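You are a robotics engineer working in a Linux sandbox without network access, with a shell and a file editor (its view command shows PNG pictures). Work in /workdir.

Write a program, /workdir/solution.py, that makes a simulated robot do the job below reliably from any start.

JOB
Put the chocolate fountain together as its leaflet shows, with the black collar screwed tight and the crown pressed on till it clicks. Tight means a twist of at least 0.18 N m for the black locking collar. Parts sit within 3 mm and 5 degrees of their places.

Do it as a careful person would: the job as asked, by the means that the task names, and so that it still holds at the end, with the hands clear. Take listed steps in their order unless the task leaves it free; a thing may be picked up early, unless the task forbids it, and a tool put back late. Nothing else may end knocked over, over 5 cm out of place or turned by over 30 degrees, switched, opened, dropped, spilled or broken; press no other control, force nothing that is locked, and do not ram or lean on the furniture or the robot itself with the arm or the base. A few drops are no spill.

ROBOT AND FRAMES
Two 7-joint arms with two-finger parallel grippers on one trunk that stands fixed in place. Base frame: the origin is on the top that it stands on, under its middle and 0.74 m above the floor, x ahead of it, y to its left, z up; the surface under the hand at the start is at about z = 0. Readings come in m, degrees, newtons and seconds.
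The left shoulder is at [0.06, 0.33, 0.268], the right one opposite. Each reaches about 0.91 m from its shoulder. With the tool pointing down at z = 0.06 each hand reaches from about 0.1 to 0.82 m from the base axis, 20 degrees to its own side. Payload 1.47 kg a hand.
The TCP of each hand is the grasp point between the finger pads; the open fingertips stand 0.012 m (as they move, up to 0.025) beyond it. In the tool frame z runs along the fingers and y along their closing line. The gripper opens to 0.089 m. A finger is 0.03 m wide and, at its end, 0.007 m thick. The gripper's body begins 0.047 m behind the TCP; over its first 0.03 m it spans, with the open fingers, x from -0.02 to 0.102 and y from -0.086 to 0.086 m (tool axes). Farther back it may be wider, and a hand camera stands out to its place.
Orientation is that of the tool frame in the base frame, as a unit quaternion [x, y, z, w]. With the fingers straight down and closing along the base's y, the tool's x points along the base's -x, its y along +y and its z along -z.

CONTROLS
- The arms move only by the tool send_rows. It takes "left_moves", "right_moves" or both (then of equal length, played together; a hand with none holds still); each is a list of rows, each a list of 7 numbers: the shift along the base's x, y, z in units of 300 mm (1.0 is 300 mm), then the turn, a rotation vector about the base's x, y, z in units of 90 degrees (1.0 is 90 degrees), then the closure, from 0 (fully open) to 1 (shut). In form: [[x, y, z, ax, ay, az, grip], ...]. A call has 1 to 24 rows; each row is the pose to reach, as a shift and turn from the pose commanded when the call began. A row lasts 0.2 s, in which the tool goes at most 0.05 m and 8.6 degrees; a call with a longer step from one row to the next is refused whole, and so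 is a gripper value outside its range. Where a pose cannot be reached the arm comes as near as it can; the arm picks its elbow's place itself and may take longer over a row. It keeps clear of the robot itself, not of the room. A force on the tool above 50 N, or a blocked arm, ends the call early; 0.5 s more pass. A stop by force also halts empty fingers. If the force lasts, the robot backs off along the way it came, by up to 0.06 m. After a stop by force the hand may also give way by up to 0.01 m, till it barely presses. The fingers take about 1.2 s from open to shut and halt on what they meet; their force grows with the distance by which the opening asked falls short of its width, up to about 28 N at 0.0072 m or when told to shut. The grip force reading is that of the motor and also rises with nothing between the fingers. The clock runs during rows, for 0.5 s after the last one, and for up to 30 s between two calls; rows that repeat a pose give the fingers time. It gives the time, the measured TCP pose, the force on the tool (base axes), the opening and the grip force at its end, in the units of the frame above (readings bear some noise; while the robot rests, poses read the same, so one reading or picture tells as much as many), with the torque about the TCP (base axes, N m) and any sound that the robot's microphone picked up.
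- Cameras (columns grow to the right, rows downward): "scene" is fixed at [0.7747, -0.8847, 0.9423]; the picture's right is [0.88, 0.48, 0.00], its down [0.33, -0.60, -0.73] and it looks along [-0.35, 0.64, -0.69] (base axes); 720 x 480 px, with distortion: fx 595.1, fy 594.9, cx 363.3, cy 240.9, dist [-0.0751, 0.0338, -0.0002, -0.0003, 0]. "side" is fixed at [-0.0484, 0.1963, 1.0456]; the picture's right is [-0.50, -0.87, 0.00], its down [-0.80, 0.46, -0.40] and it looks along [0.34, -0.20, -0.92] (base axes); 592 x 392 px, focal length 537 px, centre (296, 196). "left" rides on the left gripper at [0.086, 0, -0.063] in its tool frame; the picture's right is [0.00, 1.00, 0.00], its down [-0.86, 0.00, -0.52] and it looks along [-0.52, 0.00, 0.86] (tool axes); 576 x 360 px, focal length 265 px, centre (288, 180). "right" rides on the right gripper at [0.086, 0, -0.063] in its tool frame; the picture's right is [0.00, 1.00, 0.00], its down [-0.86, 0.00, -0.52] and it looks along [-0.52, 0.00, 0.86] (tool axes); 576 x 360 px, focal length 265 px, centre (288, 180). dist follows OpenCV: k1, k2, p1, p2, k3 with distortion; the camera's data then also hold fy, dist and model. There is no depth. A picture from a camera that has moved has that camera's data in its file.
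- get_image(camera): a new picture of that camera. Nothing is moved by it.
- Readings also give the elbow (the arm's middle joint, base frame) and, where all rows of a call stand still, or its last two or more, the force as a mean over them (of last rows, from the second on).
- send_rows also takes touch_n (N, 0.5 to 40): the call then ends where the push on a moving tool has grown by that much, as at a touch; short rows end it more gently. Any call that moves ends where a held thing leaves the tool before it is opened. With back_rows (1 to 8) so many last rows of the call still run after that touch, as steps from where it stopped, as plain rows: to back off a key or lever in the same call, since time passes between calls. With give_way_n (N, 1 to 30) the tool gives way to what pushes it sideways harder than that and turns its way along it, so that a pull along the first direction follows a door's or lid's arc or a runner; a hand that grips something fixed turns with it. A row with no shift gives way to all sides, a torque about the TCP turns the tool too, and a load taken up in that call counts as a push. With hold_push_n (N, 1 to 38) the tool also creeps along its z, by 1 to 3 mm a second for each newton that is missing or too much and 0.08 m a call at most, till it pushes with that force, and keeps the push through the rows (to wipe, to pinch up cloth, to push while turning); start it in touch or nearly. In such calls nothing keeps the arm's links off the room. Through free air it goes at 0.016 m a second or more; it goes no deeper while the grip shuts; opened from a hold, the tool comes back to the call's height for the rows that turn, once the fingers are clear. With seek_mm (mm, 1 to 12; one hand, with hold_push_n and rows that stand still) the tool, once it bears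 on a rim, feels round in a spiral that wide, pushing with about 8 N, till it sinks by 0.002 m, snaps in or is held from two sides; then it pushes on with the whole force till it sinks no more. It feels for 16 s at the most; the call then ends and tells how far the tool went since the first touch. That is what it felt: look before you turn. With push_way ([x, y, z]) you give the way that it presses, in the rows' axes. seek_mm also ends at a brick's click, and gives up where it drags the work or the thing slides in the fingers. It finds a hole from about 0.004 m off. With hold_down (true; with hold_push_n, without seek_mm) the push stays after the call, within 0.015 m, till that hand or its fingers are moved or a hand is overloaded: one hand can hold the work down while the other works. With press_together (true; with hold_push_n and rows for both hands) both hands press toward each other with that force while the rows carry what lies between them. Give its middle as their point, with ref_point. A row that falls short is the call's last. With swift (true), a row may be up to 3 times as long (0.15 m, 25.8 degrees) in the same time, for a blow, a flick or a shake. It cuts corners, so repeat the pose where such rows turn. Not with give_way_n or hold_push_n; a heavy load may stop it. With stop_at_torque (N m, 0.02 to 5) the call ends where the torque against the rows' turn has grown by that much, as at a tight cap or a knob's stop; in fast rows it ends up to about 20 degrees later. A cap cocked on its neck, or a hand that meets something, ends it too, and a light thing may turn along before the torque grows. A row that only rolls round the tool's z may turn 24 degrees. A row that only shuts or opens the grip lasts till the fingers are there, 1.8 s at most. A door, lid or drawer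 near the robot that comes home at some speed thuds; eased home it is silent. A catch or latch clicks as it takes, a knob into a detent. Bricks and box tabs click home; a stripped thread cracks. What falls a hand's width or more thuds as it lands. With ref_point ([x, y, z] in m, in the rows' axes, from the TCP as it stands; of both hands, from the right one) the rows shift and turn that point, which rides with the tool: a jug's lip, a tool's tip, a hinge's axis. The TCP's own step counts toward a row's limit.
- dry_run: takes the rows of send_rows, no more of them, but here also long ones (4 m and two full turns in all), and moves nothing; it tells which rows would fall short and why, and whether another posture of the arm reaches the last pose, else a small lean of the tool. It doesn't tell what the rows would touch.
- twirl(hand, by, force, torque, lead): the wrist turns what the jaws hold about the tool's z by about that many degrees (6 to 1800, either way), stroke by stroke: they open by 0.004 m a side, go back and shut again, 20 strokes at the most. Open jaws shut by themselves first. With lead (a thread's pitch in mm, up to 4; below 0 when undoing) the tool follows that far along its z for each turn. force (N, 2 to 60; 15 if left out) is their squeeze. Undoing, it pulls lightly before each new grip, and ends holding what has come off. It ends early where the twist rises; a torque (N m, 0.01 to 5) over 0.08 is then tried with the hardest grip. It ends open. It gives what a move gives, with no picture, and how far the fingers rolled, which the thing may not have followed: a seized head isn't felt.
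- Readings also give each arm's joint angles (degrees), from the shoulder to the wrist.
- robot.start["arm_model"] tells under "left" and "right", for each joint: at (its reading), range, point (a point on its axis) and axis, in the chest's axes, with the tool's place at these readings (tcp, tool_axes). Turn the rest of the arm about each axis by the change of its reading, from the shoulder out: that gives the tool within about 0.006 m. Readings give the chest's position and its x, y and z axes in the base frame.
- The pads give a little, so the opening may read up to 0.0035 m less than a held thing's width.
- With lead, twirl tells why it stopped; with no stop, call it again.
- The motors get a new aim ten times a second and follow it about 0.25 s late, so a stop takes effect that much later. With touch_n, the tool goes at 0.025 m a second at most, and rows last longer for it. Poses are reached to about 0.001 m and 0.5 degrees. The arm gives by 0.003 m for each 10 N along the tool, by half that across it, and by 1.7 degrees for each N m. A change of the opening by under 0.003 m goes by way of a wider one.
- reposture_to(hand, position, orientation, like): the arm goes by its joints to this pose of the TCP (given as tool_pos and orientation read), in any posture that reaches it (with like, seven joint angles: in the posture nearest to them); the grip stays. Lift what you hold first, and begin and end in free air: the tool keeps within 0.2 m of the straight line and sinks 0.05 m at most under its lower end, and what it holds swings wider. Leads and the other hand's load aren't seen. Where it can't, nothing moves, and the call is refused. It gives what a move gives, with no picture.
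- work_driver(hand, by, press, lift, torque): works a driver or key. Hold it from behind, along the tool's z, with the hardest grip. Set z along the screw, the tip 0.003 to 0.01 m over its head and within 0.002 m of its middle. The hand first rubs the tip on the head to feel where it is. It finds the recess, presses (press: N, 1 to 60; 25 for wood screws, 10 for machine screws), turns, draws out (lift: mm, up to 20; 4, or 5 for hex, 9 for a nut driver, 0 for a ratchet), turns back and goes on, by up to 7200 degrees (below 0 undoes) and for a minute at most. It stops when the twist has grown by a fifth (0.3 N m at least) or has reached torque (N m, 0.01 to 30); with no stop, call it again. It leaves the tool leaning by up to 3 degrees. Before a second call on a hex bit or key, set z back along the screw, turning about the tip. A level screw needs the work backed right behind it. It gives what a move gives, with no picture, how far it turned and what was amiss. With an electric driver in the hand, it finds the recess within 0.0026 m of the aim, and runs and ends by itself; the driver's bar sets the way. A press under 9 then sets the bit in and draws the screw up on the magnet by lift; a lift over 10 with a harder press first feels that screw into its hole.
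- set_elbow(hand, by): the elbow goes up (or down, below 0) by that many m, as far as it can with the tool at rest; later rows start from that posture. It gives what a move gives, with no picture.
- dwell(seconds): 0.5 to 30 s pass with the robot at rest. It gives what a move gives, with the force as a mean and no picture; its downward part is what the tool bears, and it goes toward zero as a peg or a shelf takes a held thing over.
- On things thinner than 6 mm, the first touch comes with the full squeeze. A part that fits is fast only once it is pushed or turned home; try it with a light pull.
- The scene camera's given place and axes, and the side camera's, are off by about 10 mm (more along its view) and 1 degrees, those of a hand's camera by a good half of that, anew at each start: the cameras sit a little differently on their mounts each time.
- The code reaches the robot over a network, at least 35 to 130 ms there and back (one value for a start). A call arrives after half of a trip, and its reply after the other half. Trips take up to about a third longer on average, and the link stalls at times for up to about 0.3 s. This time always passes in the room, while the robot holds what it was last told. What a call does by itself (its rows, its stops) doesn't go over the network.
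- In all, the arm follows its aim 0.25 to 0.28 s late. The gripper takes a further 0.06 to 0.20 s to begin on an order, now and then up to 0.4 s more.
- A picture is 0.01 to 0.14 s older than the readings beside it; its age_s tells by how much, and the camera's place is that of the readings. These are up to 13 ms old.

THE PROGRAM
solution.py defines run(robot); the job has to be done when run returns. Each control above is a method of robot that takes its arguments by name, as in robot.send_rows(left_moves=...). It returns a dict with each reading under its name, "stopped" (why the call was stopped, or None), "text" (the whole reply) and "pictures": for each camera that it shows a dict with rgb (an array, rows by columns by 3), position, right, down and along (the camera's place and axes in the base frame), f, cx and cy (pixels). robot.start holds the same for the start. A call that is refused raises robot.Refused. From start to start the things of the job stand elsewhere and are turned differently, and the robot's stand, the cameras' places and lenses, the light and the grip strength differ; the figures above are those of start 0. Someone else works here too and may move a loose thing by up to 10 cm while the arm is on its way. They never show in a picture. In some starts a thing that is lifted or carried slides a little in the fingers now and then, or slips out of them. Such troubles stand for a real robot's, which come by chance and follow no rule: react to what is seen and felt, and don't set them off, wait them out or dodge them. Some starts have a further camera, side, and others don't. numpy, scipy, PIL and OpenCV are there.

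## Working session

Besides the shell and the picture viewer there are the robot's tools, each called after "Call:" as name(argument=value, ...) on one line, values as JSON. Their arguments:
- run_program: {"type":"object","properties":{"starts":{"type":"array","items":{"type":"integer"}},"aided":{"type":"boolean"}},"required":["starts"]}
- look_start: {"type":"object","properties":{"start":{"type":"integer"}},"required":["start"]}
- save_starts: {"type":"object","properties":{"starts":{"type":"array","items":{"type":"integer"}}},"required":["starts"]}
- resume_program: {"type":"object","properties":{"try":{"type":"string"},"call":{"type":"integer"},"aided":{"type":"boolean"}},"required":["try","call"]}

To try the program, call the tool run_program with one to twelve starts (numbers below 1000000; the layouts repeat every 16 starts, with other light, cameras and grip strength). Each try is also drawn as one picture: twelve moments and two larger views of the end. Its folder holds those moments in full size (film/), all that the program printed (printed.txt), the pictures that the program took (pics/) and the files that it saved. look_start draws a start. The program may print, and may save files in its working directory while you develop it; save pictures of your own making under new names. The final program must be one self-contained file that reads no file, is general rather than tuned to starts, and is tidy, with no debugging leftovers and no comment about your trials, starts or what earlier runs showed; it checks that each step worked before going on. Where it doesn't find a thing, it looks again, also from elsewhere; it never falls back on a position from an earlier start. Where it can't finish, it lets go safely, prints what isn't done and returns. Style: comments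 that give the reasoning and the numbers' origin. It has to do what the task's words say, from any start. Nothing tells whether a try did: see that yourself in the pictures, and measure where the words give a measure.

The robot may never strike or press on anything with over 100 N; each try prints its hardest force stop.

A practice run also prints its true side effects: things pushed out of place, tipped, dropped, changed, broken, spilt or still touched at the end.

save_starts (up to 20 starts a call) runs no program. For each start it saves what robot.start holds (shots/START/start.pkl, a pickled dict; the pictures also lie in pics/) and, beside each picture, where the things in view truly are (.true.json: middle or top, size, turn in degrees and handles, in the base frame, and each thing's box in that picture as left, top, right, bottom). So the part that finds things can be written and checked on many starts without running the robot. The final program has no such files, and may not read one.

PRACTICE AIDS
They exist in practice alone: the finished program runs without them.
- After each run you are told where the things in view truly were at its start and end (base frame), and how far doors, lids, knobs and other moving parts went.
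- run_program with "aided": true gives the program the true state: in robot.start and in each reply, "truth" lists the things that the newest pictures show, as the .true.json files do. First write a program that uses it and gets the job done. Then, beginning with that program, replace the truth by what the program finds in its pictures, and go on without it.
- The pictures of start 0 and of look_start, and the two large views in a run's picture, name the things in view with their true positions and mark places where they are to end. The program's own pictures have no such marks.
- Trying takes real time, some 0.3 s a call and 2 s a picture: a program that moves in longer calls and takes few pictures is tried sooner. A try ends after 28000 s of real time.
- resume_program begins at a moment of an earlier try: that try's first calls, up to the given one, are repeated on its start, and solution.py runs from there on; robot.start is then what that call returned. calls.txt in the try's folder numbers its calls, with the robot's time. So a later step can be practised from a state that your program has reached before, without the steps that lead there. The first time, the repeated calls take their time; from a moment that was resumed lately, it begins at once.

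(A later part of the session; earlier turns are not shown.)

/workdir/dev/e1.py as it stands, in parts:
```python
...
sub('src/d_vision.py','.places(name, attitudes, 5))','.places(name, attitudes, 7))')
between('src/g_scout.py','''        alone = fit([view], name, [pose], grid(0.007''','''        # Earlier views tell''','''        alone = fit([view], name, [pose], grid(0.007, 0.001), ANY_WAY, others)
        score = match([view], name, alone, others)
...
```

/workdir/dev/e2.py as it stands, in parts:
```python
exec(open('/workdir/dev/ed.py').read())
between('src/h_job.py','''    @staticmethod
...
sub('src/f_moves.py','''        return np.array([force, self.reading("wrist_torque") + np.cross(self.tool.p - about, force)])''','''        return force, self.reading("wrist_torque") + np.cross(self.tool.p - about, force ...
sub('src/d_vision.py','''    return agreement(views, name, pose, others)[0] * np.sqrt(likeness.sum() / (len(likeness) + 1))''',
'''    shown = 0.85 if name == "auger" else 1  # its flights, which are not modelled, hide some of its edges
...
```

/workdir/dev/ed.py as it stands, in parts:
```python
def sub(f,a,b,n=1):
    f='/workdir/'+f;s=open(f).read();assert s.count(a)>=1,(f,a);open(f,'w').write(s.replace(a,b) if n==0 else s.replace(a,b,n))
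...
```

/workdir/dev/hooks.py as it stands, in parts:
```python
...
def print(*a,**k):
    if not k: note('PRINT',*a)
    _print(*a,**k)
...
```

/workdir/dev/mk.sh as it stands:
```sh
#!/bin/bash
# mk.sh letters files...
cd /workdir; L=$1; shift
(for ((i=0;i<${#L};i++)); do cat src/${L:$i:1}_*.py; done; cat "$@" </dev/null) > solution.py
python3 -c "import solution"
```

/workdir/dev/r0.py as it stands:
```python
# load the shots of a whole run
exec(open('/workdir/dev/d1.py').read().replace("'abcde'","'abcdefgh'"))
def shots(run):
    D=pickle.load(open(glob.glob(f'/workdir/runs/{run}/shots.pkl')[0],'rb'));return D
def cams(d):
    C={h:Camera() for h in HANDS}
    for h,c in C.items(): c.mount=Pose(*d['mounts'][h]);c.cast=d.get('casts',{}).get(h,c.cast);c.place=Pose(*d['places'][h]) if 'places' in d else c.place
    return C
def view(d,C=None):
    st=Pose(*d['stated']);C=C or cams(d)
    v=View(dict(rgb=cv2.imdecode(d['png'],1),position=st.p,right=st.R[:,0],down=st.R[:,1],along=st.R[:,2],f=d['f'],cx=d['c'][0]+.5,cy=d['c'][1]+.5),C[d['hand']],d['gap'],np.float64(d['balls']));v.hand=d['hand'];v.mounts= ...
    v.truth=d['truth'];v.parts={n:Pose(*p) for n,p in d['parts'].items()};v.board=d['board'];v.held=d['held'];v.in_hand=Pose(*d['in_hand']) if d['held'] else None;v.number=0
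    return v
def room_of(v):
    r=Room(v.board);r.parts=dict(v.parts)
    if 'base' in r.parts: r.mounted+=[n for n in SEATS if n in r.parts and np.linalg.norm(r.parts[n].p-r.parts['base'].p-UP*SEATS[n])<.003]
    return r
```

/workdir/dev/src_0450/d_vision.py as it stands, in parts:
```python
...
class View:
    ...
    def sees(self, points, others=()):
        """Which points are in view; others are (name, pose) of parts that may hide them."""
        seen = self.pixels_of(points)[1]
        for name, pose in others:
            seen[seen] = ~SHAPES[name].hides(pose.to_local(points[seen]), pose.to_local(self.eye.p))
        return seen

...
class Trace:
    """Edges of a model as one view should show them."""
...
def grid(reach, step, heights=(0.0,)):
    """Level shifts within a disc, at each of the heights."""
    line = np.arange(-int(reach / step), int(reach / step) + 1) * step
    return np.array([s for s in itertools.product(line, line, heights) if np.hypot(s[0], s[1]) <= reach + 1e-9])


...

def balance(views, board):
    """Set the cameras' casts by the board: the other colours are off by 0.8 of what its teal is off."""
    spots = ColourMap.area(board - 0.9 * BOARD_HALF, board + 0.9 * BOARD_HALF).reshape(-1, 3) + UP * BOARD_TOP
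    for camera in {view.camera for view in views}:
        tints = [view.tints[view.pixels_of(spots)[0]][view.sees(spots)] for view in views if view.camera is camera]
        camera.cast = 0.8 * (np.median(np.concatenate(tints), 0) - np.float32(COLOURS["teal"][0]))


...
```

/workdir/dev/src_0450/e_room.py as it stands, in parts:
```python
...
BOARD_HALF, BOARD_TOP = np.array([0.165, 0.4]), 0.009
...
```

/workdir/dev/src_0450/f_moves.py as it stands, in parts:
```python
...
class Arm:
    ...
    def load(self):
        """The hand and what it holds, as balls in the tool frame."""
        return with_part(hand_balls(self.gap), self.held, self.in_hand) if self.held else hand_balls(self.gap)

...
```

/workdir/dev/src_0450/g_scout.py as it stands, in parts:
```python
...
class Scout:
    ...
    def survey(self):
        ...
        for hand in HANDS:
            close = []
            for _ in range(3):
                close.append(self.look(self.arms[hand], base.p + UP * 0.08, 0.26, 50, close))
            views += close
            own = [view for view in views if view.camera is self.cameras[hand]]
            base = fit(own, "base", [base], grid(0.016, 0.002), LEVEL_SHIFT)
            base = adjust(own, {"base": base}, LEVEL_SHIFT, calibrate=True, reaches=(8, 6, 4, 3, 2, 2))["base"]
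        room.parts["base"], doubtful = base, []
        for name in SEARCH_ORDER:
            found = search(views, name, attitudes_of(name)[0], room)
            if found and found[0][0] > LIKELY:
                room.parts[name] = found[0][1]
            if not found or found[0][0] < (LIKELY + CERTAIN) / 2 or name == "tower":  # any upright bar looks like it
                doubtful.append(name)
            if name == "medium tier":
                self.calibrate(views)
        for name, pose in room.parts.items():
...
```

```bash
cd /workdir; grep -h "twist 0" runs/040*/log.txt | awk '{printf "%s ",$4}'; echo; python3 dev/sum.py 040 | grep -v "^==" | cut -c1-200 | head -40; grep -n -B14 -A3 "TROUBLE in tighten\|fingers met something" runs/040_start105/log.txt | cut -c1-210 | head -70
```

```text
0.40 0.40 0.35 0.31 0.31 0.37 0.32 0.35 0.35 0.34 0.38 0.34 
      471 MOVED tower [0.064, -0.172, 0.021] -> [0.404, 0.184, 0.031] tilt 94
      128 . 64 send_rows right {'touch_n': 3} 15.4 stopped in row 10 (right hand): the held thing left the tool; the comm
      128 PRINT While fitting the ring: the part slipped out of the fingers.
      131 find ring
      174 PRINT While fitting the ring: the ring lies otherwise than it seemed.
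      291 PRINT While fitting the collar: the fingers met something at the collar.
      313 PRINT While fitting the collar: the fingers met something at the collar.
      472 MOVED tower [0.078, -0.073, 0.021] -> [0.401, 0.175, 0.03] tilt 94
      160 MOVED basin [0.38, 0.252, 0.026] -> [0.289, 0.236, 0.026] tilt 0
      160 PRINT While fitting the basin: the basin is not where it was.
      160 find basin
      453 PRINT retrace left True
      124 . 62 reposture_to right {} 0.2 {'stopped (right hand)': 'the held thing left the tool; the commanded pose is now the measured one'} stopped (right han
      124 PRINT While fitting the ring: the part slipped out of the fingers.
      129 find ring
      182 PRINT While fitting the ring: the fingers closed to 0 mm on the ring.
      186 find ring
      273 . 132 send_rows left {} 0.0 stopped in row 6 (left hand): the held thing left the tool; the comman
      273 PRINT While fitting the basin: the part slipped out of the fingers.
      276 find basin
      737 . 323 reposture_to left {} 0.0 {'stopped (left hand)': 'the held thing left the tool; the commanded pose is now the measured one'} stopped (left hand)
      737 PRINT While fitting the small tier: the part slipped out of the fingers.
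      491 MOVED tower [0.026, -0.071, 0.021] -> [0.356, 0.224, 0.031] tilt 94
      236 MOVED collar [0.163, 0.369, 0.017] -> [0.322, 0.213, 0.017] tilt 0
      265 . 117 send_rows right {} 0.2 stopped in row 3 (right hand): the held thing left the tool; the comma
      265 PRINT While fitting the collar: the part slipped out of the fingers.
      268 find collar
54- 240  524    confirm basin #22 True m 0.72 views 4 at [430.9 201.9  25.3] tilt 0.0 ERR [ 0.9 -0.1 -0.7] dt 0
55- 246  533    gripped gap 6.5 F [-0.8 -0.6  0.8] grip 27.8
56- 254  550    carried gap 6.5 q [ 36.  20. -14.  99.  29.  84. 133.] F [-0.5  0.3 -1.5]
57- 254  554    track #23 True at [386.4   3.5  68.5] tilt 0.0 ERR [ 1.4  1.5 -0.5] dt 0
58- 254  554    held basin #23 a 0.63 slide [-0.6 -0.8  0.9] [ 0.6 -0.   0. ] at [384.8   1.5 173.6] tilt 0.6 ERR [ 0.8 -0.5 -1.4] dt -0
59- 261  569    sank basin True off [-0.5 -0.4  8.6]
60- 263  574      probe off [-0.4 -0.6  7.2] F [-1.3 -2.1 -1.2] T [-6.4  5.6 -1.3]
61- 265  580      probe off [-0.5 -0.6  6.7] F [-0.2 -0.7 -1.6] T [ 3.3 -2.2 -2.2]
62- 268  589    sank basin True off [-0.3 -0.3 -1.4]
63- 271  596    track #24 True at [386.8   2.7  68.5] tilt 0.0 ERR [ 1.8  0.7 -0.5] dt 0
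64- 271  597    shows basin #24 True m 0.62 at [386.8   2.7 106.3] tilt 0.0 ERR [ 0.8 -0.3 -0.7] dt 0
65- 271  597  mount collar
66- 274  608    chose right cost 103 lean 0 width 35.2 open 51.2 q [ 61.  23.  14. 126. -14.  30. 116.] goal [386.8   2.7  99. ] cpu 6
67- 286  627    confirm collar #25 True m 0.53 views 4 at [184.3 143.5   7.5] tilt 0.0 ERR [ 0.3 -0.5 -0.5] dt 0
68: 291  634    TROUBLE in pick the fingers met something at the collar
69: 291  634    PRINT While fitting the collar: the fingers met something at the collar.
70- 291  634    recover
71- 297  648    chose right cost 102 lean 0 width 35.2 open 51.2 q [ 70.  23.   5. 124.  -4.  33.  48.] goal [386.8   2.7  99. ] cpu 5
72- 309  663    confirm collar #26 True m 0.54 views 4 at [184.  143.7   7.5] tilt 0.0 ERR [-0.  -0.3 -0.5] dt 0
73: 313  669    TROUBLE in pick the fingers met something at the collar
74: 313  669    PRINT While fitting the collar: the fingers met something at the collar.
75- 313  669    recover
76- 319  684    chose right cost 103 lean 0 width 35.2 open 51.2 q [ 66.  23.   9. 124.  -7.  33.  80.] goal [386.8   2.7  99. ] cpu 8
77- 332  701    confirm collar #27 True m 0.56 views 4 at [183.8 143.6   7.5] tilt 0.0 ERR [-0.2 -0.4 -0.5] dt 0
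```

```bash
cd /workdir; sed -n 22,50p runs/040_start112/log.txt | cut -c1-220; echo; sed -n 20,44p runs/040_start105/log.txt | cut -c1-220; sed -n 77,80p runs/040_start105/log.txt | cut -c1-200; cat dev/r2.py; python3 - <<'E'
import pickle,numpy as np,glob
for d in sorted(glob.glob('runs/040*')+glob.glob('runs/034*')):
    S=pickle.load(open(d+'/shots.pkl','rb'));s=S[-1]
    print(d[5:],np.round((s['board']-np.array(s['truth']['board']['centre'][:2]))*1000,1),end='; ')
E
```

```text
 124  261    recover
 129  266    find ring
 148  331      inspect ring
 158  340        confirm ring #16 True m 0.82 views 3 at [284.3 110.2  14.9] tilt 11.8 ERR [-0.7  0.2 -2.1] dt -1
 163  356    chose right cost 121 lean 0 width 41.8 open 57.8 q [ 34.  22.  25. 128.   4.  28. -52.] goal [384.7   1.9  84. ] cpu 4
 176  371    confirm ring #17 True m 0.81 views 4 at [284.6 110.2  14.7] tilt 11.0 ERR [-0.4  0.2 -2.3] dt -2
 182  383    TROUBLE in pick the fingers closed to 0 mm on the ring
 182  383    PRINT While fitting the ring: the fingers closed to 0 mm on the ring.
 182  383    recover
 186  389    find ring
 198  421      inspect ring
 205  435        confirm ring #20 True m 0.81 views 3 at [268.3  25.3  12. ] tilt 0.0 ERR [-0.7 -0.7  0. ] dt 0
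 212  448    chose right cost 120 lean 0 width 41.8 open 57.8 q [ 18.  14.  40. 141. -18.  30. -92.] goal [384.7   1.9  84. ] cpu 4
 221  464    confirm ring #21 True m 0.74 views 4 at [268.7  25.4  12. ] tilt 0.0 ERR [-0.3 -0.6  0. ] dt 0
 228  471    gripped gap 42.1 F [-0.1 -1.1  0. ] grip 27.9
 237  494    carried gap 42.1 q [ 14.   2.  32. 122.  -1.  56. -88.] F [-0.6 -0.5  0.2]
 237  497    track #22 True at [385.9   1.9  68.5] tilt 0.0 ERR [ 0.9 -0.1 -0.5] dt 0
 237  497    held ring #22 a 0.70 slide [-2.7 -0.   0.2] [-0.2  0.2  0. ] at [385.1   1.3 161.5] tilt 0.3 ERR [ 1.1 -0.7 -1.5] dt 0
 245  512    sank ring True off [ 0.  -1.4  9.1]
 247  518      probe off [ 0.2 -1.4  9. ] F [0.5 1.1 0.4] T [ 0.6 -1.2 -2.3]
 249  524    sank ring True off [ 0.5 -1.2 -1. ]
 252  532    track #23 True at [385.9   1.9  68.5] tilt 0.0 ERR [ 0.9 -0.1 -0.5] dt 0
 252  532    shows ring #23 True m 0.72 at [385.9   1.9  87. ] tilt 0.0 ERR [0.9 0.9 0. ] dt 0
 252  532  mount basin
 256  537    chose left cost 47 lean 32 width 7.0 open 23.0 q [  38.   35.   -6.  101.  -11.   73. -112.] goal [385.9   1.9  90. ] cpu 1
 261  549    confirm basin #24 True m 0.72 views 4 at [429.4 201.4  25.3] tilt 0.0 ERR [-0.6 -0.6 -0.7] dt 0
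 268  558    gripped gap 5.7 F [-0.6  0.5  0. ] grip 27.2
 273  570    . 132 send_rows left {} p [450.3 115.6 187.3] F [ 0.8 -0.5  0.2] T [-4. -1. -2.] gap 0.0  stopped in row 6 (left hand): the held thing left the tool; the comman 
 273  570    TROUBLE in carry the part slipped out of the fingers

 121  271    track #14 True at [384.    1.9  68.5] tilt 0.0 ERR [-1.  -0.1 -0.5] dt 0
 121  271    held ring #14 a 0.68 slide [-2.1  0.   0.9] [ 1.1 -0.7 -0. ] at [384.2   3.3 160.7] tilt 1.1 ERR [-0.8  0.3 -1.3] dt 0
 128  283    . 64 send_rows right {'touch_n': 3} p [387.    5.2 143.6] F [0.8 0.6 5.9] T [ 33. -38.   0.] gap 15.4  stopped in row 10 (right hand): the held thing left the tool; the comm 
 128  283    TROUBLE in sink the part slipped out of the fingers
 128  283    PRINT While fitting the ring: the part slipped out of the fingers.
 128  283    recover
 129  285      . 65 send_rows right {} p [385.8   4.  145. ] F [-3.5 -4.2 11.4] T [  2. -20.   2.] gap 11.9   
 131  288    find ring
 150  354      inspect ring
 160  370        confirm ring #17 True m 0.44 views 3 at [382.5   0.8 102.1] tilt 25.5 ERR [ 0.5  0.8 -2.9] dt -16
 164  379    chose left cost 156 lean 0 width 41.8 open 57.8 q [ 75.   9. -19. 128. -30.  50. -72.] goal [384.    1.9  84. ] cpu 5
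 170  384    . 79 reposture_to left {} p [500.8 -27.8 479. ] F [0.4 0.3 0.2] T [-3. -2. -1.] gap 88.7   [-20.   0.  20.   0.   0.  -0.  -0.]
 174  390    confirm ring #18 True m 0.78 views 4 at [382.8   0.8 103.7] tilt 41.9 ERR [ 0.8  0.8 -1.3] dt -0
 174  390    TROUBLE in pick the ring lies otherwise than it seemed
 174  390    PRINT While fitting the ring: the ring lies otherwise than it seemed.
 174  390    recover
 180  402    chose left cost 174 lean 0 width 41.8 open 57.8 q [ 52.  10.  12. 131. -56.  57. 132.] goal [384.    1.9  84. ] cpu 4
 194  419    confirm ring #19 True m 0.74 views 4 at [382.6   0.8 103.6] tilt 42.0 ERR [ 0.6  0.8 -1.4] dt -0
 200  428    gripped gap 42.2 F [ 0.1  0.7 -0.1] grip 26.9
 206  442    carried gap 42.2 q [ 38.   1.   7. 123.  -0.  56. 151.] F [ 0.6  0.1 -0.1]
 206  446    track #20 True at [385.6   2.7  68.5] tilt 0.0 ERR [ 0.6  0.7 -0.5] dt 0
 206  446    held ring #20 a 0.68 slide [-1.9 -0.1  2.7] [-0.1 -1.5  0. ] at [385.1   0.  156.6] tilt 1.4 ERR [ 1.1 -2.  -4.4] dt 0
 213  460    sank ring True off [ 0.6 -0.1 20.2]
 215  466      probe off [ 0.5 -0.4 19.8] F [ 0.1 -0.9  2.9] T [-8.8  0.  -1. ]
 217  472      probe off [ 0.6 -1.2 18.7] F [ 0.8 -0.5  2.5] T [-2.8 -3.1 -1.1]
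 332  701    confirm collar #27 True m 0.56 views 4 at [183.8 143.6   7.5] tilt 0.0 ERR [-0.2 -0.4 -0.5] dt 0
 340  711    gripped gap 35.3 F [ 1.4 -0.3  0.4] grip 28.0
 348  728    carried gap 35.3 q [ 68.   2. -23. 122.   1.  56.  75.] F [-0.1 -0.9  0.3]
 348  731    track #28 True at [385.2   2.3  68.5] tilt 0.0 ERR [ 0.2  0.3 -0.5] dt 0
# r2.py run cols k shot[:name[:box]]...   draws shots with the model at the believed pose
exec(open('/workdir/dev/r0.py').read())
D=shots(sys.argv[1]);I=[];k=float(sys.argv[3])
for a in sys.argv[4:]:
    a=a.split(':');v=view(D[int(a[0])]);P=dict(v.parts)
    if v.held: P[v.held]=v.tool*v.in_hand
    tr=[Trace.of_part(v,n,P[n],[it for it in P.items() if it[0]!=n],every=5) for n in (a[1].split(',') if len(a)>1 and a[1] else []) if n in P]
    im=draw(v,tr,box=(576,360),k=int(k),gam=.8) if k>1 else draw(v,tr,k=1,gam=.8)
    im=np.ascontiguousarray(im[::-1,::-1]);cv2.putText(im,a[0],(4,14),0,.5,(0,255,255),1);I.append(im)
sheet(I,int(sys.argv[2]))
034_start73 [1. 2.]; 034_start74 [-3.  6.]; 034_start77 [1. 6.]; 034_start80 [1. 2.]; 034_start83 [1. 2.]; 034_start84 [1. 2.]; 034_start85 [1. 2.]; 034_start86 [1. 4.]; 034_start87 [1. 2.]; 034_start88 [1. 4.]; 034_start89 [1. 2.]; 034_start90 [1. 6.]; 040_start103 [1. 2.]; 040_start104 [1. 0.]; 040_start105 [5. 2.]; 040_start106 [1. 6.]; 040_start107 [1. 4.]; 040_start108 [ 1. -2.]; 040_start109 [1. 2.]; 040_start110 [-1.  4.]; 040_start111 [1. 4.]; 040_start112 [ 5. -2.]; 040_start113 [3. 0.]; 040_start114 [3. 2.]; 
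```

```bash
cd /workdir; cat dev/r0.py | head -30; python3 - <<'E'
exec(open('/workdir/dev/ed.py').read())
sub('src/d_vision.py','''def balance(views, board):''','''def trim_board(views, board):
    """The board's middle to 1 mm, by its outline: a side shows its lower edge if it faces the eye, else its upper."""
    shifts, support = grid(0.01, 0.001), 0
    for view, k, side in itertools.product(views, (0, 1), (1, -1)):
        outward, along = np.eye(3)[k] * side, np.eye(3)[1 - k]
        middle = np.r_[board, 0] + outward * BOARD_HALF[k]
        middle[2] = BOARD_TOP * ((view.eye.p - middle) @ outward < 0)
        points = middle + np.linspace(-0.9, 0.9, 60)[:, None] * BOARD_HALF[1 - k] * along
        points = points[view.sees(points)]
        support += Trace(view, points, along, np.ones(len(points))).support(shifts)
    return board + shifts[support.argmax(), :2]


def balance(views, board):''')
sub('src/g_scout.py','''        room.parts["base"], doubtful = base, []
''','''        room.parts["base"], room.board, doubtful = base, trim_board(views, room.board), []
''')
E
dev/mk.sh abcdefgh dev/hooks.py
cat > dev/t39.py <<'E'
exec(open('/workdir/dev/r0.py').read())
import glob,time
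for d in sorted(glob.glob('/workdir/runs/040*')+glob.glob('/workdir/runs/034*')+glob.glob('/workdir/runs/039*')):
    D=shots(d.split('/')[-1]);last=D[12]
    V=[view(dict(s,mounts=last['mounts'],places=last['places'],casts=last['casts'])) for s in D[:12]]
    T=np.array(D[-1]['truth']['board']['centre'][:2]);t=time.process_time();b=trim_board(V,last['board'])
    print(d.split('/')[-1],np.round((last['board']-T)*1000),'->',np.round((b-T)*1000),'%.1fs'%(time.process_time()-t),end=' | ')
E
python3 dev/t39.py
```

```text
# load the shots of a whole run
exec(open('/workdir/dev/d1.py').read().replace("'abcde'","'abcdefgh'"))
def shots(run):
    D=pickle.load(open(glob.glob(f'/workdir/runs/{run}/shots.pkl')[0],'rb'));return D
def cams(d):
    C={h:Camera() for h in HANDS}
    for h,c in C.items(): c.mount=Pose(*d['mounts'][h]);c.cast=d.get('casts',{}).get(h,c.cast);c.place=Pose(*d['places'][h]) if 'places' in d else c.place
    return C
def view(d,C=None):
    st=Pose(*d['stated']);C=C or cams(d)
    v=View(dict(rgb=cv2.imdecode(d['png'],1),position=st.p,right=st.R[:,0],down=st.R[:,1],along=st.R[:,2],f=d['f'],cx=d['c'][0]+.5,cy=d['c'][1]+.5),C[d['hand']],d['gap'],np.float64(d['balls']));v.hand=d['hand'];v.mounts=C
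    v.truth=d['truth'];v.parts={n:Pose(*p) for n,p in d['parts'].items()};v.board=d['board'];v.held=d['held'];v.in_hand=Pose(*d['in_hand']) if d['held'] else None;v.number=0
    return v
def room_of(v):
    r=Room(v.board);r.parts=dict(v.parts)
    if 'base' in r.parts: r.mounted+=[n for n in SEATS if n in r.parts and np.linalg.norm(r.parts[n].p-r.parts['base'].p-UP*SEATS[n])<.003]
    return r
034_start73 [1. 2.] -> [1. 0.] 0.1s | 034_start74 [-3.  6.] -> [0. 0.] 0.1s | 034_start77 [1. 6.] -> [ 1. -2.] 0.1s | 034_start80 [1. 2.] -> [ 0. -1.] 0.1s | 034_start83 [1. 2.] -> [ 0. -1.] 0.1s | 034_start84 [1. 2.] -> [0. 0.] 0.1s | 034_start85 [1. 2.] -> [ 0. -1.] 0.1s | 034_start86 [1. 4.] -> [ 0. -1.] 0.1s | 034_start87 [1. 2.] -> [0. 0.] 0.1s | 034_start88 [1. 4.] -> [0. 2.] 0.1s | 034_start89 [1. 2.] -> [0. 0.] 0.1s | 034_start90 [1. 6.] -> [ 0. -1.] 0.1s | 039_start60 [1. 2.] -> [0. 0.] 0.1s | 039_start62 [3. 0.] -> [0. 1.] 0.1s | 039_start64 [1. 6.] -> [1. 1.] 0.1s | 039_start66 [ 3. -2.] -> [0. 0.] 0.1s | 039_start69 [1. 2.] -> [0. 1.] 0.1s | 039_start73 [1. 2.] -> [0. 0.] 0.1s | 039_start75 [1. 0.] -> [1. 0.] 0.1s | 039_start83 [1. 2.] -> [0. 0.] 0.1s | 039_start86 [1. 4.] -> [0. 0.] 0.1s | 039_start87 [1. 2.] -> [ 0. -1.] 0.1s | 039_start89 [1. 2.] -> [0. 0.] 0.1s | 039_start91 [1. 0.] -> [ 0. -1.] 0.1s | 040_start103 [1. 2.] -> [1. 0.] 0.1s | 040_start104 [1. 0.] -> [0. 1.] 0.1s | 040_start105 [5. 2.] -> [ 1. -1.] 0.1s | 040_start106 [1. 6.] -> [0. 0.] 0.1s | 040_start107 [1. 4.] -> [0. 0.] 0.1s | 040_start108 [ 1. -2.] -> [ 0. -1.] 0.1s | 040_start109 [1. 2.] -> [ 0. -1.] 0.1s | 040_start110 [-1.  4.] -> [0. 0.] 0.1s | 040_start111 [1. 4.] -> [0. 1.] 0.1s | 040_start112 [ 5. -2.] -> [ 0. -1.] 0.1s | 040_start113 [3. 0.] -> [ 0. -3.] 0.1s | 040_start114 [3. 2.] -> [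 1. -1.] 0.1s | 
```

```bash
cd /workdir; cat dev/chaos.py; dev/mk.sh abcdefgh dev/hooks.py dev/chaos.py
```

```text
# ---- development only: let go of the held part at random moments, to try the recovery
LIMITS[:]=[130,16]
CH={'rng':None,'n':collections.Counter(),'due':{}}
_plain=Link.call
def _chaos(self,control,**k):
    r=_plain(self,control,**k);job=CTX['job']
    if CH['rng'] is None: CH['rng']=np.random.default_rng(int(time.time()*1e6)%2**32)
    for arm in job.arms.values():
        if arm.held and control in('send_rows','reposture_to') and (k.get('hand')==arm.hand or arm.hand+'_moves' in k) and 'touch_n' not in k:
            n=arm.held
            if n not in CH['due']: CH['due'][n]=CH['rng'].integers(1,6) if CH['rng'].random()<CHANCE.get(n,.6) else -1
            CH['due'][n]-=1
            if CH['due'][n]==0:
                part=arm.tool*arm.in_hand;note('DROP',n,part.to_world(SHAPES[n].middle)*1000,'tilt %.0f'%angle_between(part.axis,UP))
                c=1-(arm.gap+.012)/FULL_GAP
                _plain(self,'send_rows',**{arm.hand+'_moves':[[0,0,0,0,0,0,c]]*3})
                raise Trouble('the part slipped out of the fingers')
    return r
Link.call=_chaos
CHANCE={}
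_recover=Job.recover
def _rec(s):
    try: _recover(s)
    finally: pass
def _found(s,r,t,name,*a):
    x=TR.get(name);note('PRINT','FOUND',name,err(name,s.room.parts.get(name)))
wrap(Scout,'find',_found,False)
```

Call:
run_program(starts=[115,116,117,118,119,120,121,122,123,124,125,126], aided=true)

```text
start 115: the program ran to its end; ended at 940 s after 431 calls; force stops 0; side effects: none; picture: runs/041_start115/film.png
truly, at the start (base frame, m): red sealing ring middle [0.27, 0.127, 0.019], turned -90.0 degrees; steel chocolate basin middle [0.43, 0.202, 0.026], turned -90.0 degrees; cream auger middle [0.275, -0.108, 0.073], turned -90.0 degrees; stepped steel tower middle [0.212, -0.014, 0.084], turned 2.0 degrees; large steel tier middle [0.45, -0.173, 0.025], turned -90.0 degrees; medium steel tier middle [0.445, -0.326, 0.024], turned -90.0 degrees; small steel tier middle [0.195, -0.189, 0.021], turned -91.0 degrees; black locking collar middle [0.125, 0.075, 0.008], turned -129.0 degrees; brown crown cup middle [0.203, 0.355, 0.019], turned 119.0 degrees; chocolate fountain base middle [0.38, 0.002, 0.069], turned -90.0 degrees; teal fountain board middle [0.375, 0.002, 0.011], turned -90.0 degrees; chocolate fountain leaflet middle [0.644, 0.002, 0.133], turned -90.0 degrees
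truly, at the end (base frame, m): red sealing ring middle [0.383, 0.003, 0.087], turned -123.0 degrees; steel chocolate basin middle [0.383, 0.002, 0.106], turned -129.0 degrees; cream auger middle [0.384, 0.003, 0.173], turned -52.0 degrees; stepped steel tower middle [0.383, 0.002, 0.168], turned -114.0 degrees; large steel tier middle [0.383, 0.002, 0.138], turned -68.0 degrees; medium steel tier middle [0.383, 0.002, 0.177], turned -83.0 degrees; small steel tier middle [0.383, 0.002, 0.212], turned -77.0 degrees; black locking collar middle [0.383, 0.002, 0.1], turned -119.0 degrees; brown crown cup middle [0.383, 0.002, 0.243], turned 117.0 degrees
While fitting the basin: the part slipped out of the fingers.
While fitting the collar: the part slipped out of the fingers.
While fitting the auger: the part slipped out of the fingers.
While fitting the tower: the part slipped out of the fingers.
While fitting the large tier: the part slipped out of the fingers.
While fitting the medium tier: the part slipped out of the fingers.
While fitting the crown: the part slipped out of the fingers.
The fountain is put together: the collar is tight and the crown has clicked.

start 116: the program ran to its end; ended at 1004 s after 452 calls; force stops 0; side effects: none; picture: runs/041_start116/film.png
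truly, at the start (base frame, m): red sealing ring middle [0.27, 0.127, 0.019], turned -90.0 degrees; steel chocolate basin middle [0.43, 0.202, 0.026], turned -90.0 degrees; cream auger middle [0.275, -0.108, 0.073], turned -90.0 degrees; stepped steel tower middle [0.074, -0.204, 0.021], turned 97.0 degrees; large steel tier middle [0.45, -0.173, 0.025], turned -90.0 degrees; medium steel tier middle [0.445, -0.326, 0.024], turned -90.0 degrees; small steel tier middle [0.227, -0.359, 0.023], turned -12.0 degrees; black locking collar middle [0.168, -0.025, 0.008], turned 27.0 degrees; brown crown cup middle [0.126, 0.157, 0.012], turned 73.0 degrees; chocolate fountain base middle [0.38, 0.002, 0.069], turned -90.0 degrees; teal fountain board middle [0.375, 0.002, 0.011], turned -90.0 degrees; chocolate fountain leaflet middle [0.644, 0.002, 0.133], turned -90.0 degrees
truly, at the end (base frame, m): red sealing ring middle [0.385, 0.001, 0.087], turned -136.0 degrees; steel chocolate basin middle [0.385, 0.002, 0.106], turned -106.0 degrees; cream auger middle [0.385, 0.002, 0.173], turned -79.0 degrees; stepped steel tower middle [0.384, 0.001, 0.168], turned 56.0 degrees; large steel tier middle [0.384, 0.002, 0.138], turned -44.0 degrees; medium steel tier middle [0.384, 0.001, 0.177], turned -60.0 degrees; small steel tier middle [0.384, 0.001, 0.212], turned -78.0 degrees; black locking collar middle [0.385, 0.002, 0.1], turned 60.0 degrees; brown crown cup middle [0.384, 0.001, 0.243], turned 108.0 degrees
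While fitting the ring: the part slipped out of the fingers.
While fitting the basin: the part slipped out of the fingers.
While fitting the collar: the part slipped out of the fingers.
While fitting the auger: the part slipped out of the fingers.
While fitting the tower: the part slipped out of the fingers.
While fitting the large tier: the part slipped out of the fingers.
While fitting the small tier: the part slipped out of the fingers.
While fitting the crown: the part slipped out of the fingers.
The fountain is put together: the collar is tight and the crown has clicked.

start 117: the program ran to its end; ended at 1054 s after 381 calls; force stops 0; side effects: none; picture: runs/041_start117/film.png
truly, at the start (base frame, m): red sealing ring middle [0.27, 0.127, 0.019], turned -90.0 degrees; steel chocolate basin middle [0.43, 0.202, 0.026], turned -90.0 degrees; cream auger middle [0.275, -0.108, 0.073], turned -90.0 degrees; stepped steel tower middle [0.09, -0.206, 0.022], turned -90.0 degrees; large steel tier middle [0.45, -0.173, 0.025], turned -90.0 degrees; medium steel tier middle [0.445, -0.326, 0.024], turned -90.0 degrees; small steel tier middle [0.217, -0.331, 0.023], turned -30.0 degrees; black locking collar middle [0.156, 0.125, 0.008], turned -138.0 degrees; brown crown cup middle [0.217, 0.326, 0.021], turned 29.0 degrees; chocolate fountain base middle [0.38, 0.002, 0.069], turned -90.0 degrees; teal fountain board middle [0.375, 0.002, 0.011], turned -90.0 degrees; chocolate fountain leaflet middle [0.644, 0.002, 0.133], turned -90.0 degrees
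truly, at the end (base frame, m): red sealing ring middle [0.385, 0.002, 0.087], turned -150.0 degrees; steel chocolate basin middle [0.385, 0.001, 0.106], turned -138.0 degrees; cream auger middle [0.385, 0.003, 0.173], turned -54.0 degrees; stepped steel tower middle [0.087, -0.251, 0.021], turned 78.0 degrees; large steel tier middle [0.45, -0.173, 0.025], turned -90.0 degrees; medium steel tier middle [0.445, -0.326, 0.024], turned -90.0 degrees; small steel tier middle [0.217, -0.331, 0.023], turned -30.0 degrees; black locking collar middle [0.385, 0.002, 0.1], turned -162.0 degrees; brown crown cup middle [0.217, 0.326, 0.021], turned 29.0 degrees
While fitting the ring: the part slipped out of the fingers.
While fitting the collar: the part slipped out of the fingers.
While fitting the auger: the part slipped out of the fingers.
While fitting the tower: the part slipped out of the fingers.
While fitting the tower: neither arm can take the tower from where it lies.
While fitting the tower: neither arm can take the tower from where it lies.
While fitting the tower: neither arm can take the tower from where it lies.
While fitting the tower: neither arm can take the tower from where it lies.
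While fitting the tower: neither arm can take the tower from where it lies.
While fitting the tower: neither arm can take the tower from where it lies.
While fitting the tower: neither arm can take the tower from where it lies.
While fitting the tower: neither arm can take the tower from where it lies.
While fitting the tower: neither arm can take the tower from where it lies.
Not done, as the tower could not be fitted: tower, large tier, medium tier, small tier, crown.

start 118: the program ran to its end; ended at 911 s after 419 calls; force stops 0; side effects: none; picture: runs/041_start118/film.png
truly, at the start (base frame, m): red sealing ring middle [0.27, 0.177, 0.019], turned -90.0 degrees; steel chocolate basin middle [0.43, 0.252, 0.026], turned -90.0 degrees; cream auger middle [0.275, -0.058, 0.073], turned -90.0 degrees; stepped steel tower middle [0.106, -0.118, 0.022], turned -105.0 degrees; large steel tier middle [0.45, -0.123, 0.025], turned -90.0 degrees; medium steel tier middle [0.445, -0.276, 0.024], turned -90.0 degrees; small steel tier middle [0.197, -0.18, 0.021], turned -164.0 degrees; black locking collar middle [0.169, 0.104, 0.008], turned -47.0 degrees; brown crown cup middle [0.229, 0.401, 0.021], turned -145.0 degrees; chocolate fountain base middle [0.38, 0.052, 0.069], turned -90.0 degrees; teal fountain board middle [0.375, 0.052, 0.011], turned -90.0 degrees; chocolate fountain leaflet middle [0.644, 0.052, 0.133], turned -90.0 degrees
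truly, at the end (base frame, m): red sealing ring middle [0.384, 0.051, 0.087], turned -104.0 degrees; steel chocolate basin middle [0.384, 0.052, 0.106], turned -105.0 degrees; cream auger middle [0.384, 0.051, 0.173], turned -48.0 degrees; stepped steel tower middle [0.384, 0.052, 0.168], turned 142.0 degrees; large steel tier middle [0.384, 0.052, 0.138], turned -68.0 degrees; medium steel tier middle [0.384, 0.052, 0.177], turned -88.0 degrees; small steel tier middle [0.384, 0.052, 0.212], turned -150.0 degrees; black locking collar middle [0.385, 0.052, 0.1], turned -103.0 degrees; brown crown cup middle [0.384, 0.052, 0.243], turned -9.0 degrees
While fitting the ring: the part slipped out of the fingers.
While fitting the basin: the part slipped out of the fingers.
While fitting the auger: the part slipped out of the fingers.
While fitting the tower: the part slipped out of the fingers.
While fitting the large tier: the part slipped out of the fingers.
While fitting the small tier: the part slipped out of the fingers.
While fitting the crown: the part slipped out of the fingers.
The fountain is put together: the collar is tight and the crown has clicked.

start 119: the program ran to its end; ended at 1119 s after 476 calls; force stops 0; side effects: none; picture: runs/041_start119/film.png
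truly, at the start (base frame, m): red sealing ring middle [0.27, 0.127, 0.019], turned -90.0 degrees; steel chocolate basin middle [0.43, 0.202, 0.026], turned -90.0 degrees; cream auger middle [0.275, -0.108, 0.073], turned -90.0 degrees; stepped steel tower middle [0.064, -0.172, 0.021], turned 97.0 degrees; large steel tier middle [0.45, -0.173, 0.025], turned -90.0 degrees; medium steel tier middle [0.445, -0.326, 0.024], turned -90.0 degrees; small steel tier middle [0.2, -0.281, 0.021], turned -26.0 degrees; black locking collar middle [0.179, 0.179, 0.008], turned -8.0 degrees; brown crown cup middle [0.224, 0.333, 0.021], turned -114.0 degrees; chocolate fountain base middle [0.38, 0.002, 0.069], turned -90.0 degrees; chocolate fountain leaflet middle [0.645, 0.016, 0.133], turned -90.0 degrees; teal fountain board middle [0.375, 0.002, 0.011], turned -90.0 degrees
truly, at the end (base frame, m): red sealing ring middle [0.384, 0.002, 0.087], turned -152.0 degrees; steel chocolate basin middle [0.385, 0.002, 0.106], turned -93.0 degrees; cream auger middle [0.385, 0.002, 0.173], turned -55.0 degrees; stepped steel tower middle [0.385, 0.001, 0.168], turned -147.0 degrees; large steel tier middle [0.384, 0.001, 0.138], turned -75.0 degrees; medium steel tier middle [0.385, 0.001, 0.177], turned -84.0 degrees; small steel tier middle [0.381, -0.002, 0.239], turned -34.0 degrees; black locking collar middle [0.385, 0.002, 0.1], turned -72.0 degrees; brown crown cup middle [0.224, 0.333, 0.021], turned -114.0 degrees; chocolate fountain base middle [0.38, 0.002, 0.069], turned -92.0 degrees; teal fountain board middle [0.375, 0.002, 0.011], turned -90.0 degrees
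While fitting the ring: the part slipped out of the fingers.
While fitting the basin: the part slipped out of the fingers.
While fitting the collar: the part slipped out of the fingers.
While fitting the auger: the part slipped out of the fingers.
While fitting the large tier: the part slipped out of the fingers.
While fitting the medium tier: the part slipped out of the fingers.
While fitting the small tier: the part slipped out of the fingers.
While fitting the small tier: neither arm can take the small tier from where it lies.
While fitting the small tier: the small tier is nowhere to be seen.
While fitting the small tier: neither arm can take the small tier from where it lies.
While fitting the small tier: neither arm can take the small tier from where it lies.
CRASH

start 120: the program ran to its end; ended at 1011 s after 477 calls; force stops 0; side effects: choc tower on the floor; picture: runs/041_start120/film.png
truly, at the start (base frame, m): red sealing ring middle [0.27, 0.177, 0.019], turned -90.0 degrees; steel chocolate basin middle [0.43, 0.252, 0.026], turned -90.0 degrees; cream auger middle [0.275, -0.058, 0.073], turned -90.0 degrees; stepped steel tower middle [0.071, -0.163, 0.022], turned -94.0 degrees; large steel tier middle [0.45, -0.123, 0.025], turned -90.0 degrees; medium steel tier middle [0.445, -0.276, 0.024], turned -90.0 degrees; small steel tier middle [0.218, -0.307, 0.023], turned 55.0 degrees; black locking collar middle [0.2, 0.393, 0.013], turned -168.0 degrees; brown crown cup middle [0.2, 0.293, 0.018], turned -90.0 degrees; chocolate fountain base middle [0.38, 0.052, 0.069], turned -90.0 degrees; teal fountain board middle [0.375, 0.052, 0.011], turned -90.0 degrees; chocolate fountain leaflet middle [0.644, 0.052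, 0.133], turned -90.0 degrees
truly, at the end (base frame, m): red sealing ring middle [0.383, 0.052, 0.087], turned -115.0 degrees; steel chocolate basin middle [0.384, 0.052, 0.106], turned -115.0 degrees; cream auger middle [0.384, 0.052, 0.173], turned -142.0 degrees; stepped steel tower middle [0.781, 0.4, -0.718], turned 2.0 degrees; large steel tier middle [0.45, -0.123, 0.025], turned -90.0 degrees; medium steel tier middle [0.445, -0.276, 0.024], turned -90.0 degrees; small steel tier middle [0.218, -0.307, 0.023], turned 55.0 degrees; black locking collar middle [0.384, 0.052, 0.1], turned -98.0 degrees; brown crown cup middle [0.155, 0.308, 0.022], turned -109.0 degrees
While fitting the ring: the part slipped out of the fingers.
While fitting the collar: the part slipped out of the fingers.
While fitting the auger: the part slipped out of the fingers.
While fitting the auger: the auger does not go down.
While fitting the tower: the part slipped out of the fingers.
While fitting the tower: the tower is nowhere to be seen.
While fitting the tower: the tower is nowhere to be seen.
CRASH

start 121: the program ran to its end; ended at 921 s after 409 calls; force stops 0; side effects: none; picture: runs/041_start121/film.png
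truly, at the start (base frame, m): red sealing ring middle [0.27, 0.127, 0.019], turned -90.0 degrees; steel chocolate basin middle [0.43, 0.202, 0.026], turned -90.0 degrees; cream auger middle [0.275, -0.108, 0.073], turned -90.0 degrees; stepped steel tower middle [0.109, -0.118, 0.022], turned -102.0 degrees; large steel tier middle [0.45, -0.173, 0.025], turned -90.0 degrees; medium steel tier middle [0.445, -0.326, 0.024], turned -90.0 degrees; small steel tier middle [0.189, -0.071, 0.02], turned -69.0 degrees; black locking collar middle [0.184, 0.144, 0.008], turned -130.0 degrees; brown crown cup middle [0.213, 0.299, 0.021], turned 124.0 degrees; chocolate fountain base middle [0.38, 0.002, 0.069], turned -90.0 degrees; teal fountain board middle [0.375, 0.002, 0.011], turned -90.0 degrees; chocolate fountain leaflet middle [0.644, 0.002, 0.133], turned -90.0 degrees
truly, at the end (base frame, m): red sealing ring middle [0.385, 0.002, 0.087], turned -107.0 degrees; steel chocolate basin middle [0.385, 0.002, 0.106], turned -93.0 degrees; cream auger middle [0.385, 0.001, 0.173], turned -84.0 degrees; stepped steel tower middle [0.385, 0.001, 0.168], turned 63.0 degrees; large steel tier middle [0.384, 0.001, 0.138], turned -60.0 degrees; medium steel tier middle [0.384, 0.001, 0.177], turned -90.0 degrees; small steel tier middle [0.385, 0.001, 0.212], turned -15.0 degrees; black locking collar middle [0.385, 0.001, 0.1], turned -169.0 degrees; brown crown cup middle [0.385, 0.001, 0.243], turned 153.0 degrees
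While fitting the ring: the part slipped out of the fingers.
While fitting the collar: the part slipped out of the fingers.
While fitting the auger: the part slipped out of the fingers.
While fitting the tower: the part slipped out of the fingers.
While fitting the medium tier: the part slipped out of the fingers.
While fitting the crown: the part slipped out of the fingers.
The fountain is put together: the collar is tight and the crown has clicked.

start 122: the program ran to its end; ended at 817 s after 351 calls; force stops 0; side effects: none; picture: runs/041_start122/film.png
truly, at the start (base frame, m): red sealing ring middle [0.27, 0.127, 0.019], turned -90.0 degrees; steel chocolate basin middle [0.43, 0.202, 0.026], turned -90.0 degrees; cream auger middle [0.275, -0.108, 0.073], turned -90.0 degrees; stepped steel tower middle [0.233, -0.217, 0.084], turned -115.0 degrees; large steel tier middle [0.45, -0.173, 0.025], turned -90.0 degrees; medium steel tier middle [0.445, -0.326, 0.024], turned -90.0 degrees; small steel tier middle [0.215, -0.36, 0.023], turned -134.0 degrees; black locking collar middle [0.143, 0.047, 0.008], turned 5.0 degrees; brown crown cup middle [0.234, 0.352, 0.021], turned -148.0 degrees; chocolate fountain base middle [0.38, 0.002, 0.069], turned -90.0 degrees; teal fountain board middle [0.375, 0.002, 0.011], turned -90.0 degrees; chocolate fountain leaflet middle [0.644, 0.002, 0.133], turned -90.0 degrees
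truly, at the end (base frame, m): steel chocolate basin middle [0.385, 0.002, 0.106], turned -108.0 degrees; cream auger middle [0.385, 0.002, 0.173], turned -79.0 degrees; stepped steel tower middle [0.385, 0.044, 0.129], turned -120.0 degrees; large steel tier middle [0.45, -0.173, 0.025], turned -90.0 degrees; medium steel tier middle [0.445, -0.326, 0.024], turned -90.0 degrees; small steel tier middle [0.214, -0.361, 0.022], turned -133.0 degrees; black locking collar middle [0.385, 0.002, 0.1], turned -101.0 degrees; brown crown cup middle [0.234, 0.352, 0.021], turned -148.0 degrees; biscuit side wall middle [0.095, 0.272, -0.155], turned -90.0 degrees; chocolate fountain base middle [0.38, 0.002, 0.069], turned -93.0 degrees
While fitting the ring: the part slipped out of the fingers.
While fitting the collar: the part slipped out of the fingers.
While fitting the tower: the part slipped out of the fingers.
While fitting the tower: the tower is nowhere to be seen.
While fitting the tower: the tower is nowhere to be seen.
CRASH

start 123: the program ran to its end; ended at 1132 s after 507 calls; force stops 0; side effects: none; picture: runs/041_start123/film.png
truly, at the start (base frame, m): red sealing ring middle [0.27, 0.077, 0.019], turned -90.0 degrees; steel chocolate basin middle [0.43, 0.152, 0.026], turned -90.0 degrees; cream auger middle [0.275, -0.158, 0.073], turned -90.0 degrees; stepped steel tower middle [0.252, -0.38, 0.084], turned -126.0 degrees; large steel tier middle [0.45, -0.223, 0.025], turned -90.0 degrees; medium steel tier middle [0.445, -0.376, 0.024], turned -90.0 degrees; small steel tier middle [0.181, -0.057, 0.019], turned 171.0 degrees; black locking collar middle [0.123, 0.106, 0.008], turned -63.0 degrees; brown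 crown cup middle [0.196, 0.253, 0.017], turned 3.0 degrees; chocolate fountain base middle [0.38, -0.048, 0.069], turned -90.0 degrees; chocolate fountain leaflet middle [0.644, -0.048, 0.133], turned -90.0 degrees; teal fountain board middle [0.375, -0.048, 0.011], turned -90.0 degrees
truly, at the end (base frame, m): red sealing ring middle [0.384, -0.049, 0.087], turned -105.0 degrees; steel chocolate basin middle [0.384, -0.048, 0.106], turned -90.0 degrees; cream auger middle [0.385, -0.048, 0.173], turned -61.0 degrees; stepped steel tower middle [0.384, -0.048, 0.168], turned -87.0 degrees; large steel tier middle [0.385, -0.048, 0.138], turned -65.0 degrees; medium steel tier middle [0.385, -0.048, 0.177], turned -66.0 degrees; small steel tier middle [0.384, -0.048, 0.212], turned -129.0 degrees; black locking collar middle [0.385, -0.048, 0.1], turned -150.0 degrees; brown crown cup middle [0.388, -0.047, 0.249], turned 76.0 degrees; chocolate fountain base middle [0.38, -0.048, 0.069], turned -90.0 degrees; chocolate fountain leaflet middle [0.644, -0.048, 0.133], turned -90.0 degrees; teal fountain board middle [0.375, -0.048, 0.011], turned -90.0 degrees
While fitting the basin: the part slipped out of the fingers.
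While fitting the tower: the part slipped out of the fingers.
While fitting the large tier: the part slipped out of the fingers.
While fitting the medium tier: the part slipped out of the fingers.
While fitting the crown: the part slipped out of the fingers.
While fitting the crown: the crown is nowhere to be seen.
While fitting the crown: the crown is nowhere to be seen.
CRASH

start 124: the program ran to its end; ended at 1036 s after 483 calls; force stops 0; side effects: none; picture: runs/041_start124/film.png
truly, at the start (base frame, m): red sealing ring middle [0.27, 0.127, 0.019], turned -90.0 degrees; steel chocolate basin middle [0.43, 0.202, 0.026], turned -90.0 degrees; cream auger middle [0.275, -0.108, 0.073], turned -90.0 degrees; stepped steel tower middle [0.078, -0.073, 0.021], turned 83.0 degrees; large steel tier middle [0.45, -0.173, 0.025], turned -90.0 degrees; medium steel tier middle [0.445, -0.326, 0.024], turned -90.0 degrees; small steel tier middle [0.197, -0.281, 0.021], turned 66.0 degrees; black locking collar middle [0.166, -0.017, 0.008], turned -95.0 degrees; brown crown cup middle [0.219, 0.238, 0.021], turned -22.0 degrees; chocolate fountain base middle [0.38, 0.002, 0.069], turned -90.0 degrees; teal fountain board middle [0.375, 0.002, 0.011], turned -90.0 degrees; chocolate fountain leaflet middle [0.645, 0.029, 0.133], turned -90.0 degrees
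truly, at the end (base frame, m): red sealing ring middle [0.384, 0.002, 0.087], turned -121.0 degrees; steel chocolate basin middle [0.384, 0.003, 0.106], turned -109.0 degrees; cream auger middle [0.385, 0.002, 0.173], turned 130.0 degrees; stepped steel tower middle [0.386, 0.002, 0.168], turned 86.0 degrees; large steel tier middle [0.386, 0.002, 0.138], turned -75.0 degrees; medium steel tier middle [0.386, 0.002, 0.177], turned -60.0 degrees; small steel tier middle [0.386, 0.002, 0.212], turned 55.0 degrees; black locking collar middle [0.384, 0.002, 0.1], turned -19.0 degrees; brown crown cup middle [0.386, 0.002, 0.243], turned -67.0 degrees
While fitting the basin: the part slipped out of the fingers.
While fitting the auger: the part slipped out of the fingers.
While fitting the auger: the auger does not go down.
While fitting the auger: the auger is not where it was.
While fitting the medium tier: the fingers met something at the medium tier.
While fitting the medium tier: the medium tier is not where it was.
While fitting the medium tier: the part slipped out of the fingers.
While fitting the small tier: the part slipped out of the fingers.
The fountain is put together: the collar is tight and the crown has clicked.

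start 125: the program ran to its end; ended at 851 s after 370 calls; force stops 0; side effects: choc tower on the floor; picture: runs/041_start125/film.png
truly, at the start (base frame, m): red sealing ring middle [0.27, 0.127, 0.019], turned -90.0 degrees; steel chocolate basin middle [0.43, 0.202, 0.026], turned -90.0 degrees; cream auger middle [0.275, -0.108, 0.073], turned -90.0 degrees; stepped steel tower middle [0.066, -0.183, 0.022], turned 96.0 degrees; large steel tier middle [0.45, -0.173, 0.025], turned -90.0 degrees; medium steel tier middle [0.445, -0.326, 0.024], turned -90.0 degrees; small steel tier middle [0.234, -0.319, 0.023], turned 167.0 degrees; black locking collar middle [0.245, 0.23, 0.017], turned -49.0 degrees; brown crown cup middle [0.239, 0.369, 0.021], turned 2.0 degrees; chocolate fountain base middle [0.38, 0.002, 0.069], turned -90.0 degrees; teal fountain board middle [0.375, 0.002, 0.011], turned -90.0 degrees; chocolate fountain leaflet middle [0.644, 0.002, 0.133], turned -90.0 degrees
truly, at the end (base frame, m): red sealing ring middle [0.384, 0.002, 0.087], turned -88.0 degrees; steel chocolate basin middle [0.385, 0.001, 0.106], turned -121.0 degrees; cream auger middle [0.385, 0.002, 0.173], turned -77.0 degrees; stepped steel tower middle [-0.211, 0.175, -0.718], turned -170.0 degrees; large steel tier middle [0.45, -0.173, 0.025], turned -90.0 degrees; medium steel tier middle [0.445, -0.326, 0.024], turned -90.0 degrees; small steel tier middle [0.234, -0.319, 0.023], turned 167.0 degrees; black locking collar middle [0.385, 0.002, 0.1], turned -104.0 degrees; brown crown cup middle [0.239, 0.369, 0.021], turned 2.0 degrees; chocolate fountain leaflet middle [0.644, 0.002, 0.133], turned -90.0 degrees; chocolate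 fountain base middle [0.38, 0.002, 0.069], turned -89.0 degrees; teal fountain board middle [0.375, 0.002, 0.011], turned -90.0 degrees
While fitting the ring: the part slipped out of the fingers.
While fitting the basin: the part slipped out of the fingers.
While fitting the auger: the part slipped out of the fingers.
While fitting the tower: the part slipped out of the fingers.
While fitting the tower: the tower is nowhere to be seen.
While fitting the tower: the tower is nowhere to be seen.
CRASH

start 126: the program ran to its end; ended at 1121 s after 503 calls; force stops 0; side effects: choc large was dropped, not set down; choc middle was dropped, not set down; choc tower was dropped, not set down; picture: runs/041_start126/film.png
truly, at the start (base frame, m): red sealing ring middle [0.22, 0.177, 0.019], turned -90.0 degrees; steel chocolate basin middle [0.38, 0.252, 0.026], turned -90.0 degrees; cream auger middle [0.225, -0.058, 0.073], turned -90.0 degrees; stepped steel tower middle [0.033, -0.141, 0.021], turned 94.0 degrees; large steel tier middle [0.4, -0.123, 0.025], turned -90.0 degrees; medium steel tier middle [0.395, -0.276, 0.024], turned -90.0 degrees; small steel tier middle [0.185, -0.287, 0.023], turned -62.0 degrees; black locking collar middle [0.109, 0.066, 0.008], turned -151.0 degrees; brown crown cup middle [0.151, 0.254, 0.019], turned 83.0 degrees; chocolate fountain base middle [0.33, 0.052, 0.069], turned -90.0 degrees; teal fountain board middle [0.325, 0.052, 0.011], turned -90.0 degrees; chocolate fountain leaflet middle [0.599, 0.047, 0.133], turned -90.0 degrees
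truly, at the end (base frame, m): red sealing ring middle [0.334, 0.052, 0.087], turned -121.0 degrees; steel chocolate basin middle [0.335, 0.051, 0.106], turned -104.0 degrees; cream auger middle [0.334, 0.052, 0.173], turned -79.0 degrees; stepped steel tower middle [0.334, 0.052, 0.168], turned -24.0 degrees; large steel tier middle [0.334, 0.053, 0.138], turned -68.0 degrees; medium steel tier middle [0.324, -0.016, 0.144], turned 2.0 degrees; small steel tier middle [0.185, -0.287, 0.023], turned -62.0 degrees; black locking collar middle [0.335, 0.051, 0.1], turned 167.0 degrees; brown crown cup middle [0.151, 0.254, 0.018], turned 83.0 degrees
While fitting the basin: the part slipped out of the fingers.
While fitting the auger: the part slipped out of the fingers.
While fitting the tower: the part slipped out of the fingers.
While fitting the large tier: the part slipped out of the fingers.
While fitting the medium tier: the part slipped out of the fingers.
While fitting the medium tier: neither arm can take the medium tier from where it lies.
While fitting the medium tier: the medium tier is nowhere to be seen.
While fitting the medium tier: neither arm can take the medium tier from where it lies.
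While fitting the medium tier: the medium tier is nowhere to be seen.
CRASH
```

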